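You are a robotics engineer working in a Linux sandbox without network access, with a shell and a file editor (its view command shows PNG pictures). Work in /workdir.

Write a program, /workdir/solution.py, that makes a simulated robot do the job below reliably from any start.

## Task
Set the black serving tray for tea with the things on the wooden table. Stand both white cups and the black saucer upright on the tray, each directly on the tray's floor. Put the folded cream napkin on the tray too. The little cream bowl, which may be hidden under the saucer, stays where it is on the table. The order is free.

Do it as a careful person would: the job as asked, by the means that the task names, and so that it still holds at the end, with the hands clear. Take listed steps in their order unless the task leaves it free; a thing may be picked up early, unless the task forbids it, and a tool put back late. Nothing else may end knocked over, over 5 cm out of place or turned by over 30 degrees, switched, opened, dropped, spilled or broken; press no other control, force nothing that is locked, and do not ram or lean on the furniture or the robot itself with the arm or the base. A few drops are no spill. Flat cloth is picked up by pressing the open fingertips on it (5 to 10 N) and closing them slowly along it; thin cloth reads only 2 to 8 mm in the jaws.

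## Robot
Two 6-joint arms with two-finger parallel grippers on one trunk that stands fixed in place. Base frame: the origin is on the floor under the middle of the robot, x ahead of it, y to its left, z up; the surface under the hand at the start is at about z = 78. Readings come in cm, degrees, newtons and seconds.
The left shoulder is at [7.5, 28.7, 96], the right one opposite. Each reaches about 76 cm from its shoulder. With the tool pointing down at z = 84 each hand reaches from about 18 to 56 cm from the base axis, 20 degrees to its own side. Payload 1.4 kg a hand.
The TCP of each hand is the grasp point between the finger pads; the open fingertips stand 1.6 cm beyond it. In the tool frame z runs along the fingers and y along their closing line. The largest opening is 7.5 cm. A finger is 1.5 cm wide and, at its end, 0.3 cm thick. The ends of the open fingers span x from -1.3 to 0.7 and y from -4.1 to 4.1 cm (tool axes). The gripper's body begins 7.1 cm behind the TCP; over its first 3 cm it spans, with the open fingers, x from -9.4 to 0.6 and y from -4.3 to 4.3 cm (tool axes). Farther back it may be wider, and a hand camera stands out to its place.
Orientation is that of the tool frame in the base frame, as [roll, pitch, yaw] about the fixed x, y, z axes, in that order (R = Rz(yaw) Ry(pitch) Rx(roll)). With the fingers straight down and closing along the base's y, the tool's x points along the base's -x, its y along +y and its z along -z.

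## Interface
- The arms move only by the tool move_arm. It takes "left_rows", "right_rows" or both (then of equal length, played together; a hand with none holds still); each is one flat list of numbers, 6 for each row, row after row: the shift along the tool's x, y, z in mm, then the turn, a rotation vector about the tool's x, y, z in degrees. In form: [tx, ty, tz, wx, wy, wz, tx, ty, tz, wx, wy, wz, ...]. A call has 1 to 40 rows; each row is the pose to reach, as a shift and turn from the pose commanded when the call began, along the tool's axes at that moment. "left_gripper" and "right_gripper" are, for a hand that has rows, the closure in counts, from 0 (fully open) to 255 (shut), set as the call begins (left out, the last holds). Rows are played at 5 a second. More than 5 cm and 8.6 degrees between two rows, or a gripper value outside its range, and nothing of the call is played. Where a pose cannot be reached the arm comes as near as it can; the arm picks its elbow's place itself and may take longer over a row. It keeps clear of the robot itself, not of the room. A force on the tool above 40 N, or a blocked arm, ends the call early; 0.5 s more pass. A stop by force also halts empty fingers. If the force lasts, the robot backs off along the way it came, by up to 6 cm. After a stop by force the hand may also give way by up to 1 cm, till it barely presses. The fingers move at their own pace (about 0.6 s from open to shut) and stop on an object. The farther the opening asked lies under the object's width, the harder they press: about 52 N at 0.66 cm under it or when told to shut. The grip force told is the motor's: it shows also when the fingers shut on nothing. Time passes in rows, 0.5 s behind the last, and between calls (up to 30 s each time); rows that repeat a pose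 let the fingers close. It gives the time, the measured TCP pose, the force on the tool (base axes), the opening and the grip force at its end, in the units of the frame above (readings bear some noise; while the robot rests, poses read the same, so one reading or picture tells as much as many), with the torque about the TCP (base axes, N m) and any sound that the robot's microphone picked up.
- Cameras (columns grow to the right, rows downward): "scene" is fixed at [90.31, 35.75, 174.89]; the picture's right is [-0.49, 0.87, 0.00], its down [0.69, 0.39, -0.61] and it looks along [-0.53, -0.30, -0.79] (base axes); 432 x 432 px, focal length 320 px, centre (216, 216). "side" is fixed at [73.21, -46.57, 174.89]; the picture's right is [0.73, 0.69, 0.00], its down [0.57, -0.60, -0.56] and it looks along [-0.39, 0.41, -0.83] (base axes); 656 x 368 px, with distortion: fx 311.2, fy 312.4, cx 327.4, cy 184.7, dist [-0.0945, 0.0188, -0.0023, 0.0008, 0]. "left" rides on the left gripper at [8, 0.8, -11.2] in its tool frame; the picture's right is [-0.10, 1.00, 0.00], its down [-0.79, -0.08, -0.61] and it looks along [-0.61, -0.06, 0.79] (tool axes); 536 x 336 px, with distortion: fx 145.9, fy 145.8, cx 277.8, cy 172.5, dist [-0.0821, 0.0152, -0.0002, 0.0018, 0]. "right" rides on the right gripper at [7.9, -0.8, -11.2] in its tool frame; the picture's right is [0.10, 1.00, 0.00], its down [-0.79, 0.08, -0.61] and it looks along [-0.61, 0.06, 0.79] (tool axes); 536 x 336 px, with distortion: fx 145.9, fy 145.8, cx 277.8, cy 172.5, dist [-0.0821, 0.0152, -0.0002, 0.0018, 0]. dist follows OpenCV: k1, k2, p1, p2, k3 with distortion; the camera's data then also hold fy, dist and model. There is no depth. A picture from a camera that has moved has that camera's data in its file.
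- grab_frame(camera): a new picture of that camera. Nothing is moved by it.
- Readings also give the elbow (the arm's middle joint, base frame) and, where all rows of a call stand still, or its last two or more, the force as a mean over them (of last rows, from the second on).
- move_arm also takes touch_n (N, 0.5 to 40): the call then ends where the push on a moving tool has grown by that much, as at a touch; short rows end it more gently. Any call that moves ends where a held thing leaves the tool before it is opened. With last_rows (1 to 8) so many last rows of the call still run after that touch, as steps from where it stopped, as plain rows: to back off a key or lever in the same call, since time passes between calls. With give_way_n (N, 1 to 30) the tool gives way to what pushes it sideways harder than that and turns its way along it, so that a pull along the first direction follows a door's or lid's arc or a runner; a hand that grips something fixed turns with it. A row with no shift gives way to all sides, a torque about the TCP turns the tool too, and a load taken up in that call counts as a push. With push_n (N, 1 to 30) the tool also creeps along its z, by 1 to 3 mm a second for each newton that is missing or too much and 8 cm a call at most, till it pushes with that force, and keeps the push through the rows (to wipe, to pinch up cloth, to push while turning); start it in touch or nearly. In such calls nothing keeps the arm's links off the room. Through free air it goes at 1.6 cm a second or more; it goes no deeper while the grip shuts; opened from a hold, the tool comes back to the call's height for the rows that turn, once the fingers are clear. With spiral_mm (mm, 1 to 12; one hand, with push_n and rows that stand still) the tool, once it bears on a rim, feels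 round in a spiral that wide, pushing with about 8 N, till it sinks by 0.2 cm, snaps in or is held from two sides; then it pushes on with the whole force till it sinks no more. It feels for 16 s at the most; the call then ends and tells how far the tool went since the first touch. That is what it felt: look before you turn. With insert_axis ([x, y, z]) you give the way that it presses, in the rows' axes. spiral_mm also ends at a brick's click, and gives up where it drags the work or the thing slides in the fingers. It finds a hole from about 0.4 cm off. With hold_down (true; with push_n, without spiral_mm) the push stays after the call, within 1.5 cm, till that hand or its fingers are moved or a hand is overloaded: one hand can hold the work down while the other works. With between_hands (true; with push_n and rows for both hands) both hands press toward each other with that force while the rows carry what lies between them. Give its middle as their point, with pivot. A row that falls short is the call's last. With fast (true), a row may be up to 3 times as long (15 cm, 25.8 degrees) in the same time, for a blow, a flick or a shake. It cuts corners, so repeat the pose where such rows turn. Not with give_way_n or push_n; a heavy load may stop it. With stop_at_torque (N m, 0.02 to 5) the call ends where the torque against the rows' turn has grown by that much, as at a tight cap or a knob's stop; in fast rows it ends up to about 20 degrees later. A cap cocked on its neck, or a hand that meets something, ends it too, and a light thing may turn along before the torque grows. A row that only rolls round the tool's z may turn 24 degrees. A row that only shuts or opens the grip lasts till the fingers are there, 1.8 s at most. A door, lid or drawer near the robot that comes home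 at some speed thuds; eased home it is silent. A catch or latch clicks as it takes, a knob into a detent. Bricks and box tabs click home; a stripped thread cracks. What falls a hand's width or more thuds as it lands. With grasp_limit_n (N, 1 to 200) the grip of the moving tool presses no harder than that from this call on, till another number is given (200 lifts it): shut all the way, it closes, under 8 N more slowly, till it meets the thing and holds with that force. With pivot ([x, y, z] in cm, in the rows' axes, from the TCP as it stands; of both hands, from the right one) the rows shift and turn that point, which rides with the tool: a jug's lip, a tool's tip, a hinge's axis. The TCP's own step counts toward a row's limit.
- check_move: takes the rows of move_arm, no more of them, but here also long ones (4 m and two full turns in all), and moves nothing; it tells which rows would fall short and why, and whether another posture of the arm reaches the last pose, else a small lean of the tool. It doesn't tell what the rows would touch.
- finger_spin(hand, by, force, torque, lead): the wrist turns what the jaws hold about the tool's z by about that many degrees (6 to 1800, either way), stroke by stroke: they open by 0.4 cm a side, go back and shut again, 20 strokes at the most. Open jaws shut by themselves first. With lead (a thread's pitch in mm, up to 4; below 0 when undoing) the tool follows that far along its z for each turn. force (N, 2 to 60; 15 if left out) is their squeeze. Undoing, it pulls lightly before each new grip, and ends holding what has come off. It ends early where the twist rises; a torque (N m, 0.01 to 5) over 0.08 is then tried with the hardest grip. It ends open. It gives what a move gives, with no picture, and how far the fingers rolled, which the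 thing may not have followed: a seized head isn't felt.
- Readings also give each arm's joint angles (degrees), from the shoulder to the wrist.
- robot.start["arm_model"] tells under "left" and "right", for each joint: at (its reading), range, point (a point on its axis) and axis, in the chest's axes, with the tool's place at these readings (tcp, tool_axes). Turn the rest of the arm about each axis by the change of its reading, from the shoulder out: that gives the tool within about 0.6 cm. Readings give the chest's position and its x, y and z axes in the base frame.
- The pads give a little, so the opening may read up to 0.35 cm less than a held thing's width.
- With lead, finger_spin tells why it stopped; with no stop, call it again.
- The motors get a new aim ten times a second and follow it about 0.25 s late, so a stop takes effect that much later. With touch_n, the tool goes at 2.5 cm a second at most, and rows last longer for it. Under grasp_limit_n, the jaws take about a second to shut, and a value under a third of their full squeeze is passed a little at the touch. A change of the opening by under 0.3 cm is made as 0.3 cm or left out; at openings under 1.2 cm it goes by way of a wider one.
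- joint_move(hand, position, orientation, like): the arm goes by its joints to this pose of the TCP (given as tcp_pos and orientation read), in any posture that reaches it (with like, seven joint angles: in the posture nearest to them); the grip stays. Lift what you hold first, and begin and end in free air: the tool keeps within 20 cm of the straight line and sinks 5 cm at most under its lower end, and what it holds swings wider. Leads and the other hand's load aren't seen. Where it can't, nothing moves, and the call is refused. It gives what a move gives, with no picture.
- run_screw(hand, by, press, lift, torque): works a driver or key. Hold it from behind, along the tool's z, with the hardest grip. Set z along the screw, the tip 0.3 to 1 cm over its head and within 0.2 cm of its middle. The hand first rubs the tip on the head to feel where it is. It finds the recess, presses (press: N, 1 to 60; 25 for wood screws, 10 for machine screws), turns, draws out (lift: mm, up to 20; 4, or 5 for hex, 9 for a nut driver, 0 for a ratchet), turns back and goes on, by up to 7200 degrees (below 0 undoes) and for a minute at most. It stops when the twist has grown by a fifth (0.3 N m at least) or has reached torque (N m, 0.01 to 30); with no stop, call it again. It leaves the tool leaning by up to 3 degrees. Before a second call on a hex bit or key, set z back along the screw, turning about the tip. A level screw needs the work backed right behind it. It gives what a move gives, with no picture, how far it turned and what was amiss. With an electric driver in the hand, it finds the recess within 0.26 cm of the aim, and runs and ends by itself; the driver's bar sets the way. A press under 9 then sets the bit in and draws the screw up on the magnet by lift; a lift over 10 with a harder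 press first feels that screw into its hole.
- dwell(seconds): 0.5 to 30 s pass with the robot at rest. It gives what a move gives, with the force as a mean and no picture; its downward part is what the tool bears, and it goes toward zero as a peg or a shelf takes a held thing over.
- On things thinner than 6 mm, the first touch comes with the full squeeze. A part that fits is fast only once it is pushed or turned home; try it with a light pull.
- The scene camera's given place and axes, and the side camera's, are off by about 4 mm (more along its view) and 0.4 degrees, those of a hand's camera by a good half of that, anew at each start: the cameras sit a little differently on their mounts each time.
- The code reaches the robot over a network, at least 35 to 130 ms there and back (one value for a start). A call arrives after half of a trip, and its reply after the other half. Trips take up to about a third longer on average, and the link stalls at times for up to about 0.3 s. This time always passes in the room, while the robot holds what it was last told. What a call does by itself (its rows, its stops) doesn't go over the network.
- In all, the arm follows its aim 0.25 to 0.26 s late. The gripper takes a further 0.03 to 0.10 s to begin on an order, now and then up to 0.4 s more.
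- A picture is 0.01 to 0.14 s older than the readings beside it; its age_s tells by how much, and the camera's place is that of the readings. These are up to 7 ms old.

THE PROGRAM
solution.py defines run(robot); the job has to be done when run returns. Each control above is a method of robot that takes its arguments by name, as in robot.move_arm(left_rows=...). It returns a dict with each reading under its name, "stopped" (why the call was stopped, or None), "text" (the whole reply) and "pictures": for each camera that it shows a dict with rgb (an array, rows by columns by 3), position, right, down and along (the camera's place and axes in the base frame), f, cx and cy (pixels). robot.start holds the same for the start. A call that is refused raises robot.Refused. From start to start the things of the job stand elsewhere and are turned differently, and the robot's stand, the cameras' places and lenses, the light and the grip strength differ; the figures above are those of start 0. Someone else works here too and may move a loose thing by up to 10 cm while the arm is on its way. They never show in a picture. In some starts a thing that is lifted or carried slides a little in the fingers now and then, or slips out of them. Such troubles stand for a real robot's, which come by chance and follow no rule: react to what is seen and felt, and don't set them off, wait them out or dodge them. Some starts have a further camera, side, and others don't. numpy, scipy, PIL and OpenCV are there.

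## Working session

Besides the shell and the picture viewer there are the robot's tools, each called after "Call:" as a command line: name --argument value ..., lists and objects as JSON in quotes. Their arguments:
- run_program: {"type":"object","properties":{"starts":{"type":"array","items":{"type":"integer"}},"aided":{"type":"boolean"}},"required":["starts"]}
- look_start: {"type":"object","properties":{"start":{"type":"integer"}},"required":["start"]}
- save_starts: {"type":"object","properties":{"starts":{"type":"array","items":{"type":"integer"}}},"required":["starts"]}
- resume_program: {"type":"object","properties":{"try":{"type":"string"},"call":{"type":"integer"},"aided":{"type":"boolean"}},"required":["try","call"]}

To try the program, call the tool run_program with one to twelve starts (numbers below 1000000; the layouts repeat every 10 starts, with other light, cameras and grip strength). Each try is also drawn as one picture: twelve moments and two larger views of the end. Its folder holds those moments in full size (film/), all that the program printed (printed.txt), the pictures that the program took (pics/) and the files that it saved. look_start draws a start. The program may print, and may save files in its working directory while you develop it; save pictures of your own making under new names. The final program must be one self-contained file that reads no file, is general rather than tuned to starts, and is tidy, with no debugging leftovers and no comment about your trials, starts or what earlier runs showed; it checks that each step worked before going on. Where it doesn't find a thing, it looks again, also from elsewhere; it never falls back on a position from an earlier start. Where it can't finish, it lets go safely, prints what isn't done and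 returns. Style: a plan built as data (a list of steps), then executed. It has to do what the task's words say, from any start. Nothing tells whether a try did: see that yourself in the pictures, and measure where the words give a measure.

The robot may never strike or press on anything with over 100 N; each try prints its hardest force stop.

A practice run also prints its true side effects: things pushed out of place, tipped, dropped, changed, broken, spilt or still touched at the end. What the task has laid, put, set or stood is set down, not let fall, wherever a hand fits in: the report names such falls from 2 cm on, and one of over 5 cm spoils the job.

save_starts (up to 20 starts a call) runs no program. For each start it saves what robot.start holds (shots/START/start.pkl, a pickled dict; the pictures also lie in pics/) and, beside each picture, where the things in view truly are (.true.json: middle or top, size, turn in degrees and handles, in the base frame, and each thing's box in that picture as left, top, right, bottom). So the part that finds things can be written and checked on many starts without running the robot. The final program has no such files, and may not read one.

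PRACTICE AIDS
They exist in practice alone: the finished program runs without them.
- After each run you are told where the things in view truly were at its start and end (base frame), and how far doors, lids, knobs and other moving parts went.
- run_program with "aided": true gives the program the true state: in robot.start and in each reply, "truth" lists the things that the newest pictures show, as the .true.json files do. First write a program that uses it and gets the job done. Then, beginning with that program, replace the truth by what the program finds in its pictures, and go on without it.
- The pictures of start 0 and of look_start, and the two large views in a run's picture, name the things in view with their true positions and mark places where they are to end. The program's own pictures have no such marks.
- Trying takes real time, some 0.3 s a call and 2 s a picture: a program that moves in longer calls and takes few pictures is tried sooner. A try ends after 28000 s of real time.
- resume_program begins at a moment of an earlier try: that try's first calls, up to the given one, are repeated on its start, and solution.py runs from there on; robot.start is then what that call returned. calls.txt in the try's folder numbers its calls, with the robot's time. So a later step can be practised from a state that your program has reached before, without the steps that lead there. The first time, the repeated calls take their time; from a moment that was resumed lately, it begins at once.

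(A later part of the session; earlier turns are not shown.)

View /workdir/pics/m1.png

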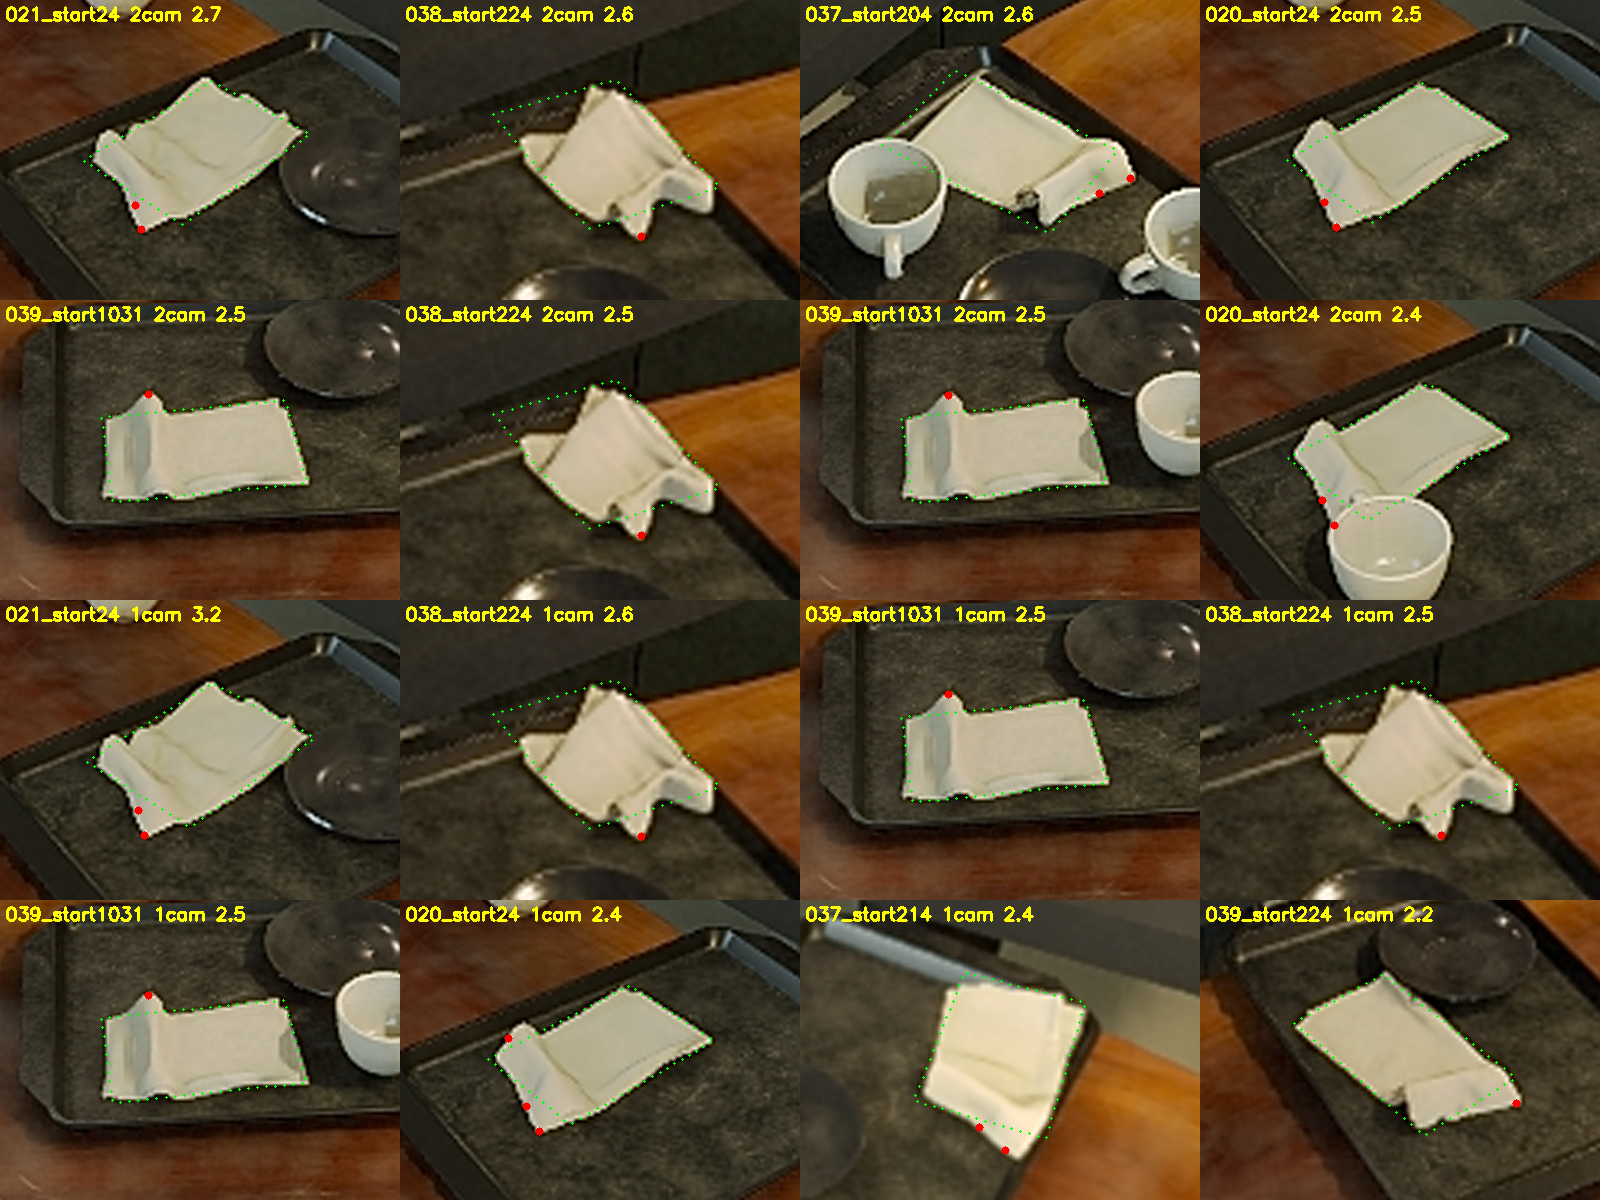

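```bash
cd /workdir/src; wc -l *.py; cat c_see.py
```

```text
  146 a_geom.py
   80 b_kin.py
  599 c_see.py
  334 d_plan.py
  135 e_arm.py
  417 f_job.py
  105 z_debug.py
 1816 total


# ---------------------------------------------------------------- seeing

SEARCH_CELL = 0.5
SEARCH_X = np.arange(8.0, 100.0, SEARCH_CELL)
SEARCH_Y = np.arange(-72.0, 72.0, SEARCH_CELL)
TABLE_X, TABLE_Y = (18.0, 92.0), (-62.0, 60.0)       # where things are looked for
PALE = ("cup", "napkin", "bowl")
SIZES = (0.97, 1.0, 1.03)                            # how a dish may differ from its model
LEANS = {"cup": (20, 68, 15), "saucer": (5, 28, 8)}  # least and most that a fallen dish leans, and the search's step


def level_off(step):
    return step / (np.abs(step) + 0.6)


class View:
    """A picture with its camera, and maps of how pale and how wooden each pixel looks."""

    def __init__(self, picture, in_the_way=(), trust=1.0):
        self.trust = trust
        self.place = np.array(picture["position"], float)
        axes = np.array([picture["right"], picture["down"], picture["along"]], float).T
        self.axes = Rotation.from_matrix(axes).as_matrix()
        self.focal = np.array([picture["f"], picture.get("fy", picture["f"])], float)
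        self.centre = np.array([picture["cx"], picture["cy"]], float) - 0.5
        self.lens = np.array(picture.get("dist", np.zeros(5)), float)
        self.rgb = np.asarray(picture["rgb"])[..., :3]
        soft = cv2.GaussianBlur(self.rgb.astype(np.float32), (0, 0), 0.7)
        self.wood = (soft[..., 0] - soft[..., 1]) / (soft.sum(2) + 20) / 0.1
        self.pale = np.log(soft[..., 2] + 15) / 0.5
        self.light = np.log(soft.mean(2) + 10) / 0.3
        self.red = np.log(soft[..., 0] + 10) / 0.15
        self.blue = (soft @ (1, -3, 2)) / (soft.sum(2) + 20) / 0.06
        self.open = np.ones(self.wood.shape, np.float32)     # 0 where the robot is in the way
        for cloud in in_the_way:
            self.cover(cloud)

    def cover(self, cloud):
        """Marks what lies behind a convex cloud as out of sight."""
        cloud = cloud[(cloud - self.place) @ self.axes[:, 2] > 1]
        if len(cloud) > 2:
            hull = cv2.convexHull(np.round(self.project(cloud)).astype(np.int32))
            cv2.fillConvexPoly(self.open, hull, 0)
            cv2.polylines(self.open, [hull], True, 0, 3)

    def without(self, cloud):
        view = copy(self)
        view.open = self.open.copy()
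        view.cover(cloud)
        return view

    def project(self, points):
        q = (points - self.place) @ self.axes
        depth = np.maximum(q[..., 2], 1e-3)
        x, y = q[..., 0] / depth, q[..., 1] / depth
        r2 = np.minimum(x * x + y * y, 9.0)
        k1, k2, p1, p2, k3 = self.lens
        gain = 1 + r2 * (k1 + r2 * (k2 + r2 * k3))
        bent = np.stack([x * gain + 2 * p1 * x * y + p2 * (r2 + 2 * x * x),
                         y * gain + 2 * p2 * x * y + p1 * (r2 + 2 * y * y)], -1)
        return np.clip(bent * self.focal + self.centre, -3000, 3000)

    def rays(self, pixels):
        matrix = np.array([[self.focal[0], 0, self.centre[0]], [0, self.focal[1], self.centre[1]], [0, 0, 1]])
        flat = cv2.undistortPointsIter(np.asarray(pixels, float).reshape(-1, 1, 2), matrix, self.lens,
                                       None, None, (3, 40, 1e-6)).reshape(-1, 2)
        rays = np.c_[flat, np.ones(len(flat))] @ self.axes.T
        return rays / length(rays)[:, None]

    @staticmethod
    def read(image, pixels):
        return map_coordinates(image, [pixels[..., 1], pixels[..., 0]], order=1, cval=0.0)

    def from_above(self, image, z):
        """The image as it would look from straight above, for things at height z."""
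        x, y = np.meshgrid(SEARCH_X, SEARCH_Y, indexing="ij")
        pixels = self.project(np.stack([x, y, np.full_like(x, z)], -1)).astype(np.float32)
        return cv2.remap(image, pixels[..., 0], pixels[..., 1], cv2.INTER_LINEAR)

    def silhouette(self, cloud, count):
        """Points along the outline of a convex cloud, and the outward normals in the picture."""
        pixels = self.project(cloud)
        hull = cv2.convexHull(pixels.astype(np.float32), returnPoints=False)[:, 0]
        hull = np.r_[hull, hull[0]]
        run = np.r_[0, np.cumsum(length(np.diff(pixels[hull], axis=0)) + 1e-6)]

        def at(share):
            return np.stack([np.interp(share * run[-1], run, cloud[hull, k], period=run[-1]) for k in range(3)], -1)

        share = (np.arange(count) + 0.5) / count
        along = self.project(at(share + 0.3 / count)) - self.project(at(share - 0.3 / count))
        normals = along[:, ::-1] * (1, -1) / (length(along)[:, None] + 1e-9)
        points = at(share)
        return points, normals * np.sign(((self.project(points) - pixels.mean(0)) * normals).sum())

    def contrast(self, kind, points, normals, reach):
        """How like an edge of that kind of thing each point looks (-1..1), and whether it is in sight."""
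        pixels = self.project(points)
        inner, outer = pixels - reach * normals, pixels + reach * normals

        def rise(image, far=1):
            return self.read(image, pixels + far * reach * normals) - self.read(image, pixels - far * reach * normals)

        def line(way):
            a, b, c = (2.5 * self.read(self.light, pixels + k * reach * way) for k in (-1, 0, 1))
            return 0.7 * level_off(np.hypot(a - c, 2 * b - a - c)) + 0.2 * level_off(2 * np.maximum(2 * b - a - c, 0))

        if kind in PALE:
            value = level_off(-rise(self.pale))
        elif kind == "crease":       # lighter or darker, as the lamps stand
            value = np.abs(level_off(1.5 * rise(self.light, 0.45)))
        elif kind == "glossy":       # black glaze, seen at a slant, may mirror the windows
            red = rise(self.red)
            value = 0.45 * level_off(1.5 * rise(self.wood)) + 0.7 * level_off(np.maximum(red, -0.8 * red) / 2)
        elif kind == "faint":        # black on black: a thin line, a little bluer inside, and no mere shadow
            value = (line(normals) - line(normals[:, ::-1] * (1, -1))
                     - 0.3 * level_off(rise(self.blue, 2)) - 0.15 * level_off(2.5 * rise(self.light)))
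            on_wood = np.clip((self.read(self.wood, pixels + 2.5 * normals) - 0.9) / 0.6, 0, 1)
            value += on_wood * (0.8 * level_off(1.5 * rise(self.wood)) - 0.05 - value)
        else:
            value = level_off(1.5 * rise(self.wood))
        seen = np.minimum(self.read(self.open, inner), self.read(self.open, outer)) > 0.99
        return seen * value, seen


@dataclass
class Sighting:
    thing: Thing
    quality: float                   # mean contrast along the part of the outline in sight
    seen: float                      # that part's share
    fits: list = None                # the single views' sightings behind a merged one


def fit_outline(view, guess):
    """Shifts, sizes and turns a thing on its level until its outline lies on the picture's edges."""
    kind, thing, size = guess.kind, guess, np.ones(3)
    spread = np.array([1.2, 1.2] + {"tray": [0.006, 2.0], "napkin": [0.05, 4.0, 0.05]}.get(kind, [0.025]))
    outlines = [(kind, SHAPES[kind] * np.r_[guess.half / NAPKIN, 1], 56)]
    if kind == "tray":               # its shadow, or glare, may take the colour out of the wood beside it
        outlines = [(kind, SHAPES[kind], 96)] + [("crease", cloud, 36) for cloud in TRAY_CREASES]

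    def unpack(x):
        x = np.pad(x, ((0, 0), (0, 5 - x.shape[1])))
        none = np.zeros(len(x))
        return np.c_[x[:, :2], none], np.exp(np.c_[x[:, 2] + x[:, 4], x[:, 2] - x[:, 4], none]), x[:, 3]

    for reach, share in ((2.5, 1.0), (1.4, 0.3)):
        lines = [(look, *view.silhouette(thing.to_base(cloud * size), count)) for look, cloud, count in outlines]

        def edges(x):
            shift, stretch, yaw = unpack(x)
            spin, foot = turn("z", thing.yaw + yaw).transpose(0, 2, 1), (thing.foot + shift)[:, None]
            return np.concatenate([view.contrast(look, (thing.to_own(points) * stretch[:, None]) @ spin + foot, normals, reach)
                                   for look, points, normals in lines], -1)

        best = climb(lambda x: edges(x)[0].mean(1) - (0.0015 if kind == "tray" else 0.003) * length(x / spread) ** 2,
                     np.zeros(len(spread)), share * spread, rounds=6, batch=200)[0]
        values, seen = edges(best[None])
        shift, stretch, yaw = (part[0] for part in unpack(best[None]))
        thing, size = replace(thing, foot=thing.foot + shift, yaw=thing.yaw + yaw), size * stretch
    quality = values.sum() / max(seen.sum(), 1)
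    if kind == "napkin":
        thing.half = guess.half * size[:2]
    if kind == "cup":                # before the napkin its outline fades, but nothing else has such a rim
        near = thing.foot + 0.3 * grid((-1, 0, 1), (-1, 0, 1), [0])
        quality += max(max(rim_scores(view, near, scale * UPRIGHT).max() for scale in SIZES) - 0.3, 0)
    return Sighting(thing, quality, seen.mean())


def candidates(views, kind, z, count):
    """The likeliest places of a thing with its foot at z: alike inside, unlike just outside."""
    size = {"tray": 30, "napkin": 14, "saucer": 11, "bowl": 8}[kind]
    span = np.arange(-size, size + 0.01, SEARCH_CELL)
    cells = grid(span, span, [0]).reshape(len(span), len(span), 3)
    level = z + (0.3 if kind == "napkin" else 2.1)
    looks = sight = 0
    for view in views:
        plain = np.clip((1.5 - view.wood) / 0.8, 0, 1)
        white = np.clip((view.pale - np.percentile(view.pale, 99) + 2.0) / 1.2, 0, 1)
        image = {"tray": plain, "saucer": plain * (1 - white)}.get(kind, plain * white)
        looks = looks + view.from_above((image * view.open).astype(np.float32), level)
        sight = sight + view.from_above(view.open, level)
    looks = np.where(sight > 0.5, looks / np.maximum(sight, 0.5), 0.4).astype(np.float32)
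    yaws = {"tray": np.arange(0, 180, 5), "napkin": np.arange(0, 180, 10)}.get(kind, [0])
    scores = []
    for yaw in yaws:
        own = cells @ turn("z", yaw)
        if kind == "tray":
            depth = box_depth(own, TRAY_OUTER - (0.8, 0))
        elif kind == "napkin":
            depth = box_depth(own, NAPKIN)
        else:
            depth = RADIUS[kind] - length(own)
        inside, around = (depth > 0.3) & (depth < 5), (depth < -0.5) & (depth > -2.8)
        scores.append(cv2.filter2D(looks, -1, (inside / inside.sum() - around / around.sum()).astype(np.float32)))
    best, which = np.max(scores, 0), np.argmax(scores, 0)
    x, y = np.meshgrid(SEARCH_X, SEARCH_Y, indexing="ij")
    best[(x < TABLE_X[0]) | (x > TABLE_X[1]) | (y < TABLE_Y[0]) | (y > TABLE_Y[1])] = -1
    found = []
    for _ in range(count):
        i = np.unravel_index(best.argmax(), best.shape)
        if best[i] > 0.15:
            found.append(Thing(kind, np.array([x[i], y[i], z]), float(yaws[which[i]])))
        best[np.hypot(x - x[i], y - y[i]) < 7] = -1
    return found


def find_handle(cup, views, as_seen):
    """Adds what the views show of a cup's handle to its clues, and turns it the likeliest way.

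    as_seen holds the cup as it lies in each view."""
    angles = np.arange(0, 360, 5)
    for view, seen in zip(views, as_seen):
        body = np.zeros(view.wood.shape, np.float32)
        outline = view.project(view.silhouette(seen.to_base(1.02 * SHAPES["cup"]), 40)[0])
        cv2.fillConvexPoly(body, np.round(8 * outline).astype(np.int32), 1, shift=3)
        handles = HANDLE @ (seen.lean @ turn("z", angles)).transpose(0, 2, 1) + seen.foot
        pixels = view.project(handles)
        shown = view.read(view.open * (1 - body), pixels) > 0.5
        pale = view.read(view.pale, pixels)
        sides = np.maximum(*[np.where(np.roll(shown, k, 0), np.roll(pale, k, 0), -np.inf) for k in (4, -4)])
        beside = np.where(np.isfinite(sides), sides, pale)
        cup.clues = cup.clues + np.where(shown, np.clip(pale - beside, -0.5, 1.5) - 0.2, 0).mean(1)
        if cup.leans:                # it may rest on its handle
            cup.clues += np.interp(handles[..., 2].min(1) - TABLE_Z, (-1.0, -0.3, 1.0, 2.0), (-1, 0.15, 0.15, 0))
    cup.yaw = float(angles[(2 * cup.clues + np.roll(cup.clues, 1) + np.roll(cup.clues, -1)).argmax()])


def fit_dish(view, guess, span, freedom=1.0):
    """A cup's or saucer's place as a hand camera sees it; freedom is the play given to height and lean."""
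    kind, rim = guess.kind, HEIGHT[guess.kind] * UP
    look = "glossy" if kind == "saucer" else kind
    ring, play = heading(np.arange(0, 360, 9)), freedom * np.array([1.0, 4.0, 4.0])
    x = np.zeros(5)

    def lean(x):
        return Rotation.from_rotvec(np.radians(np.c_[x[:, 3:], np.zeros(len(x))])).as_matrix() @ guess.lean

    def placed(points, x):
        return (points - rim) @ lean(x).transpose(0, 2, 1) + (guess.foot + guess.lean @ rim + x[:, :3])[:, None]

    def bright_rim(x):
        on, within, beyond = (view.project(placed(r * ring + rim, x)) for r in (4.42, 3.8, 5.0))
        ridge = view.read(view.light, on) - (view.read(view.light, within) + view.read(view.light, beyond)) / 2
        return (view.read(view.open, on) * ridge / (np.abs(ridge) + 1)).mean(1)

    for stage, reach in enumerate((3.5, 2.2, 1.4, 1.0)):
        cloud = placed(SHAPES[kind], x[None])[0]
        points, normals = view.silhouette(cloud, 72)
        own = (points - placed(rim[None], x[None])[0]) @ lean(x[None])[0] + rim

        def score(tries):
            values, seen = view.contrast(look, placed(own, tries), normals, reach)
            total = values.sum(1) / np.maximum(seen.sum(1), 40)
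            if kind == "cup" and stage:
                total = total + 0.4 * bright_rim(tries)
            return total - 0.006 * length(tries[:, 2:] / play) ** 2

        if stage == 0:
            steps = np.arange(-span, span + 0.01, 0.35)
            tries = grid(steps, steps, play[0] * np.linspace(-1.2, 1.2, 5), [0], [0])
            x = tries[score(tries).argmax()]
        x = climb(score, x, np.r_[0.6, 0.6, 0.6 * play] / (1 + 0.7 * stage), rounds=10)[0]
    values, seen = view.contrast(look, placed(own, x[None]), normals, 1.5)
    quality = values.sum() / max(seen.sum(), 1)
    if kind == "cup":                # its shaded wall may look like the table, its rim never does
        quality = (quality + bright_rim(x[None])[0]) / 2
    found = replace(guess, foot=placed(np.zeros((1, 3)), x[None])[0, 0], lean=lean(x[None])[0])
    return Sighting(found, quality, seen.mean())


def plumb_error(view):
    """The turn that takes a hand camera's read axes to its true ones, from the room's upright edges.

    Returns None where too few edges agree."""
    grey = cv2.cvtColor(np.ascontiguousarray(view.rgb), cv2.COLOR_RGB2GRAY) / 255.0
    lines = cv2.createLineSegmentDetector().detect((255 * grey ** 0.6).astype(np.uint8))[0]
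    if lines is None:
        return None
    ends = lines.reshape(-1, 2, 2).astype(float)
    size = length(ends[:, 0] - ends[:, 1])
< truncated lines 293-327 >
... points):
        return box_depth(self.tray.to_own(points), TRAY_FLOOR)

    def over_rim(self, point):
        return self.depth_on_tray(point) < 1.5 and box_depth(self.tray.to_own(point), TRAY_OUTER) > -0.5

    def can_slide(self, thing):
        """Whether it is the napkin or the saucer, with its lowest part on the tray's floor."""
        return thing.kind != "cup" and self.depth_on_tray(thing.foot + 12 * thing.lean[:, 2]) > 0

    def resting(self, thing):
        """The thing upright, at the height of what lies under it."""
        z = FLOOR_Z if self.depth_on_tray(thing.foot) > 0 else TABLE_Z
        return replace(thing, foot=np.r_[thing.foot[:2], z], lean=UPRIGHT)

    def saucer_room(self, feet):
        """The space between a saucer on the table at these places and each thing (first axis) that could prop it up."""
        tray = np.maximum(-box_depth(self.tray.to_own(feet), TRAY_OUTER) - RADIUS["saucer"], self.depth_on_tray(feet) - 6.2)
        return np.array([tray] + [length((feet - thing.foot)[..., :2]) - RADIUS["saucer"] - 4.0
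                                  for thing in (self.bowl, *self.cups) if thing])

    def stood_there(self, dish):
        return any(length(foot - dish.foot) < 0.9 for foot in self.upright)

    def missing(self):
        return ([kind for kind in ("tray", "saucer", "napkin") if getattr(self, kind) is None]
                + ["cup"] * (2 - len(self.cups)))


def sight(views, guess, offsets=None):
    """One thing fitted in every view, and the merged result; offsets are the views' own errors."""
    offsets = np.zeros((len(views), 3)) if offsets is None else offsets
    fits = [fit_outline(view, replace(guess, foot=guess.foot + offset)) for view, offset in zip(views, offsets)]
    weights = np.array([view.trust * fit.seen ** 2 * max(fit.quality - 0.3, 0.01) ** 2 + 1e-9
                        for view, fit in zip(views, fits)])
    weights /= weights.sum()

    def mean(values):
        return weights @ np.array(values)

    thing = replace(guess, foot=mean([fit.thing.foot for fit in fits] - offsets),
                    yaw=mean([fit.thing.yaw for fit in fits]), half=mean([fit.thing.half for fit in fits]))
    return Sighting(thing, mean([fit.quality for fit in fits]), mean([fit.seen for fit in fits]), fits)


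def best_of(sightings, least):
    good = [s for s in sightings if s.quality >= least and s.seen > 0.4]
    return max(good, key=lambda s: s.quality * s.seen ** 0.3, default=None)


def find_tray(views, former, offsets=None):
    guesses = candidates(views, "tray", TABLE_Z, 3 if former else 5) + ([former] if former else [])
    found = best_of([sight(views, guess, offsets) for guess in guesses], 0.45)
    return found and best_of([found, sight(views, found.thing, offsets)], 0.45)


def outline_scores(view, kind, feet, reach, lean=UPRIGHT):
    """How well a dish's outline shows with its foot at each of these places, which lie close together."""
    middle = feet.mean(0)
    points, normals = view.silhouette(SHAPES[kind] @ lean.T + middle, 72)
    values, seen = view.contrast("faint" if kind == "saucer" else kind, points - middle + feet[:, None], normals, reach)
    return values.sum(1) / np.maximum(seen.sum(1), 50 if kind == "saucer" else 36)


def rim_scores(view, feet, lean):
    """The same for the bright rim of a cup."""
    middle = feet.mean(0)
    points, normals = view.silhouette(lathe([(4.42, 6.55)]) @ lean.T + middle, 40)
    pixels = view.project(points - middle + feet[:, None])
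    on, within, beyond = (view.read(view.light, pixels + k * normals) for k in (0, -1.8, 1.8))
    return (view.read(view.open, pixels) * (0.6 * level_off(4 * (on - within)) + 0.4 * level_off(4 * (on - beyond)))).mean(1)


def place_dish(views, offsets, dish, span):
    """The best place within span for a dish that keeps its lean and height: its score, and the dish there."""
    step, reach, sizes = (0.45, 1.5, [1.0]) if span > 1 else (0.2, 1.2, SIZES)
    steps = np.arange(-round(span / step), round(span / step) + 1) * step
    feet = dish.foot + grid(steps, steps, [0])
    found = []
    for size in sizes:
        scores = np.array([outline_scores(view, dish.kind, feet + offset, reach, size * dish.lean)
                           + (0.5 * rim_scores(view, feet + offset, size * dish.lean) if dish.kind == "cup" else 0)
                           for view, offset in zip(views, offsets)])
        trust = [view.trust for view in views]
        foot = feet[np.average(scores, axis=0, weights=trust).argmax()]
        found.append((np.average(scores[:, length(feet - foot) < 0.5].max(1), weights=trust), replace(dish, foot=foot)))
    return max(found, key=itemgetter(0))


def upright_score(views, offsets, dish):
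    return place_dish(views, offsets, place_dish(views, offsets, dish, 2.0)[1], 0.6)[0]


def leaning_fit(views, offsets, dish, span, unlike=()):
    """The leaning dish within span of this one that fits the views best: its score, and that dish.

    It does not lean like the dishes in unlike."""
    least, most, step = LEANS[dish.kind]
    middle = 0.6 * HEIGHT[dish.kind] * UP

    def tipping(dish, angles):
        lean = tipped(angles)
        foot = dish.to_base(middle) - lean @ middle
        return replace(dish, foot=np.r_[foot[:2], TABLE_Z + 0.15 - (SHAPES[dish.kind] @ lean[2]).min()], lean=lean)

    rough = [(*place_dish(views, offsets, tipping(dish, angles), span), angles)
             for angles in step * grid(range(-4, 5), range(-4, 5))
             if least < length(angles) < most and all(tipped(angles)[:, 2] @ other.lean[:, 2] < 0.88 for other in unlike)]
    return max((place_dish(views, offsets, tipping(near, angles + change), 0.6)
                for _, near, angles in sorted(rough, key=itemgetter(0))[-3:]
                for change in step / 3 * grid((-1, 0, 1), (-1, 0, 1))), key=itemgetter(0))


def cup_as_it_lies(views, offsets, cup, before):
    """The cup that was taken to be upright, or a tipped one if it has moved and that fits clearly better."""
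    for known in before.doubted:     # a hand may have seen more of its handle
        if known.kind == "cup" and not known.leans and length(known.foot - cup.foot) < 0.8:
            cup = replace(cup, yaw=known.yaw, clues=known.clues)
    if before.tray is None or before.stood_there(cup):
        return cup
    doubted = [thing for thing in before.doubted[-1:] if thing.leans and length(thing.foot - cup.foot) < 6]
    score, fallen = leaning_fit(views, offsets, cup, 2.0, doubted)
    if fallen.lean[2, 2] > np.cos(np.radians(LEANS["cup"][0])) or score < upright_score(views, offsets, cup) + 0.09:
        return cup
    fallen.clues = 0.0
    find_handle(fallen, views, [replace(fallen, foot=fallen.foot + offset) for offset in offsets])
    return fallen


def held_error(views, offsets, kind, foot):
    """How far from foot the fixed cameras see the dish that a hand holds over the tray."""
    steps = np.arange(-3.9, 4.0, 0.3)
    shifts = grid(steps, steps, [0])
    total, weight = np.zeros(3), 0.03
    for view, offset in zip(views, offsets):
        scores = outline_scores(view, kind, foot + offset + shifts, 1.3) / (0.5 if kind == "saucer" else 1)
        scores -= 0.015 * length(shifts) ** 2
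        trust = max(scores.max() - 0.42, 0)
        total, weight = total + trust * shifts[scores.argmax()], weight + trust
    return total / weight


def saucer_on_tray(views, scene, former):
    """The saucer if it stands on the tray, where its outline hardly shows; most likely at its former place."""
    feet = scene.tray.to_base(grid(np.arange(-12, 12.1, 0.4), np.arange(-8.4, 8.5, 0.4), [FLOOR_Z - TABLE_Z]))
    scores = [outline_scores(view, "saucer", feet + offset, 1.2) for view, offset in zip(views, scene.offsets)]
    score = np.average(scores, axis=0, weights=[view.trust for view in views])
    if former:
        score += 0.08 * np.exp(-length(feet - former.foot) ** 2 / 6)
    return Thing("saucer", feet[score.argmax()]) if score.max() > 0.27 else None


def level_saucer(views, scene, before):
    """The saucer if it lies level: on the bowl, on the table or on the tray."""
    def best_at(z):
        found = [sight(views, guess, scene.offsets) for guess in candidates(views, "saucer", z, 4)]
        found = best_of([s for s in found if box_depth(scene.tray.to_own(s.thing.foot), TRAY_OUTER) < 1], 0.58)
        return found and found.thing

    raised = None if scene.bowl else best_at(TABLE_Z + HEIGHT["bowl"])
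    if raised and (not before.handled or not before.bowl or length((raised.foot - before.bowl.foot)[:2]) < 4):
        return raised
    return best_at(TABLE_Z) or saucer_on_tray(views, scene, before.handled)


def propped_saucer(views, scene, former):
    """The saucer if it leans on something near its former place, or lies on the tray's rim, and that fits best."""
    score, saucer = leaning_fit(views, scene.offsets, former, 7.0)
    level = Thing("saucer", np.r_[saucer.to_base(1.4 * UP)[:2], TABLE_Z + TRAY_HEIGHT])
    level_score, level = place_dish(views, scene.offsets, place_dish(views, scene.offsets, level, 2.5)[1], 0.6)
    if level_score > score - 0.01 and scene.over_rim(level.foot):
        score, saucer = level_score, level
    on_bowl = scene.bowl is not None and length((saucer.foot - scene.bowl.foot)[:2]) < 4.5
    if score < 0.3 or on_bowl or scene.saucer_room(saucer.foot).min() > -0.5:
        return None
    return None if scene.saucer and score < upright_score(views, scene.offsets, scene.saucer) + 0.02 else saucer


def cup_candidates(view, count):
    """The places on the table where a cup's outline and rim show best."""
    feet = grid(np.arange(*TABLE_X, 0.7), np.arange(*TABLE_Y, 0.7), [TABLE_Z])
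    blocks = (feet[:, :2] // 20) @ (1, 100)
    scores = np.zeros(len(feet))
    for block in np.unique(blocks):
        near = feet[blocks == block]
        scores[blocks == block] = outline_scores(view, "cup", near, 2.5) + 0.7 * rim_scores(view, near, UPRIGHT)
    found = []
    while len(found) < count and scores.max() > 0.3:
        found.append(Thing("cup", feet[scores.argmax()]))
        scores[length(feet - found[-1].foot) < 5] = 0
    return found


def round_things(views, scene, before):
    """The sightings of cups and of the bowl, best first."""
    guesses = []
    for guess in (before.cups + [cup for view in views for cup in cup_candidates(view, 4)]
                  + candidates(views, "bowl", TABLE_Z, 4)):
        if all(length(guess.foot - other.foot) > 2.5 for other in guesses):
            guesses.append(scene.resting(Thing("cup", guess.foot)))
    found = []
    for guess in guesses:
        cup = best_of([sight(views, guess, scene.offsets)], 0.4)
        found.append(cup and best_of([sight(views, scene.resting(cup.thing), scene.offsets)], 0.48))
        if scene.depth_on_tray(guess.foot) < 0:
            found.append(best_of([sight(views, replace(guess, kind="bowl"), scene.offsets)], 0.68))

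    def rank(sighting):              # bowl and cup look alike, but the bowl stays where it is
        thing = sighting.thing
        former = before.bowl is not None and length(thing.foot - before.bowl.foot) < 4
        quality = np.average([fit.quality for fit in sighting.fits],
                             weights=[view.trust * fit.seen ** 2 + 1e-9 for view, fit in zip(views, sighting.fits)])
        return quality * sighting.seen ** 0.3 + (thing.kind == "bowl") * (0.3 if former else -0.03)

    kept = []
    for sighting in sorted(filter(None, found), key=rank, reverse=True):
        if all(length(sighting.thing.foot - other.thing.foot) > 6.5 for other in kept):
            find_handle(sighting.thing, views, [fit.thing for fit in sighting.fits])
            kept.append(sighting)
    return kept


def stray_corners(views, scene):
    """The places, in the tray's axes, where the napkin's layers stick out of its outline."""
    napkin = scene.napkin
    places = grid(np.arange(-16, 16.1, 0.4), np.arange(-12.8, 12.9, 0.4), [0.6])
    points = scene.tray.to_base(places)
    out = -box_depth(napkin.to_own(points), napkin.half)
    cloth = bare = False
    for view, offset in zip(views, scene.offsets):
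        for cup in scene.cups:
            view = view.without(lathe([(2.5, 0), (7.5, 3), (7.5, 6.6)]) + cup.foot + offset)
        pixels = view.project(points + offset)
        pale, seen = view.read(view.pale, pixels), view.read(view.open, pixels) > 0.99
        light = pale > np.median(pale[out < 0]) - 0.9
        cloth, bare = cloth | seen & light, bare | seen & ~light
    parts = label((cloth & ~bare | (out < 0)).reshape(-1, len(np.unique(places[:, 1]))))[0].ravel()
    out[parts != parts[out.argmin()]] = 0
    corners = []
    while out.max() > 0.8:
        corners.append(places[out.argmax(), :2])
        out[length(places[:, :2] - corners[-1]) < 3] = 0
    return corners


def read_scene(views, before):
    """Finds all things in the views, masking each once it is sure; before is the scene as last known."""
    tray = find_tray(views, before.tray)
    if tray is None:
        return Scene(bowl=before.bowl, doubted=before.doubted, handled=before.handled)
    offsets = [(fit.thing.foot - tray.thing.foot) * (fit.quality > 0.45 and fit.seen > 0.5) for fit in tray.fits]
    scene = Scene(tray.thing, np.array(offsets), doubted=before.doubted)

    def masked(cloud):
        return [view.without(cloud + offset) for view, offset in zip(views, scene.offsets)]

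    bare, rounds = views, round_things(views, scene, before)
    scene.bowl = next((s.thing for s in rounds if s.thing.kind == "bowl"), None)
    cups = [s for s in rounds if s.thing.kind == "cup"]
    scene.cups = [s.thing for s in cups if s.quality > 0.62][:2]
    for thing in scene.solids(scene.tray):
        views = masked(1.1 * SHAPES[thing.kind] + thing.foot)

    guesses = candidates(views, "napkin", TABLE_Z, 2) + ([before.napkin] if before.napkin else [])
    napkin = best_of([sight(views, scene.resting(guess), scene.offsets) for guess in guesses], 0.5)
    if napkin:
        scene.napkin = napkin.thing
        views = masked(scene.napkin.to_base(mirrored([(*scene.napkin.half + 0.3, 0.5)])))
        cups = [s for s in cups if box_depth(scene.napkin.to_own(s.thing.foot), scene.napkin.half) < 1.0]
    scene.cups = (scene.cups + [s.thing for s in cups if s.quality <= 0.62])[:2]
    scene.cups = [cup_as_it_lies(bare, scene.offsets, cup, before) for cup in scene.cups]

    scene.saucer = level_saucer(views, scene, before)
    if before.handled:
        scene.bowl = scene.bowl or before.bowl
        if not (scene.saucer and before.stood_there(scene.saucer)):
            scene.saucer = propped_saucer(views, scene, before.handled) or scene.saucer
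        scene.handled = scene.saucer or before.handled
    if scene.saucer and not lies_low(scene.saucer):
        scene.bowl = Thing("bowl", np.r_[scene.saucer.foot[:2], TABLE_Z])
    scene.upright = [dish.foot for dish in (scene.saucer, *scene.cups) if dish and not dish.leans]
    return scene
```

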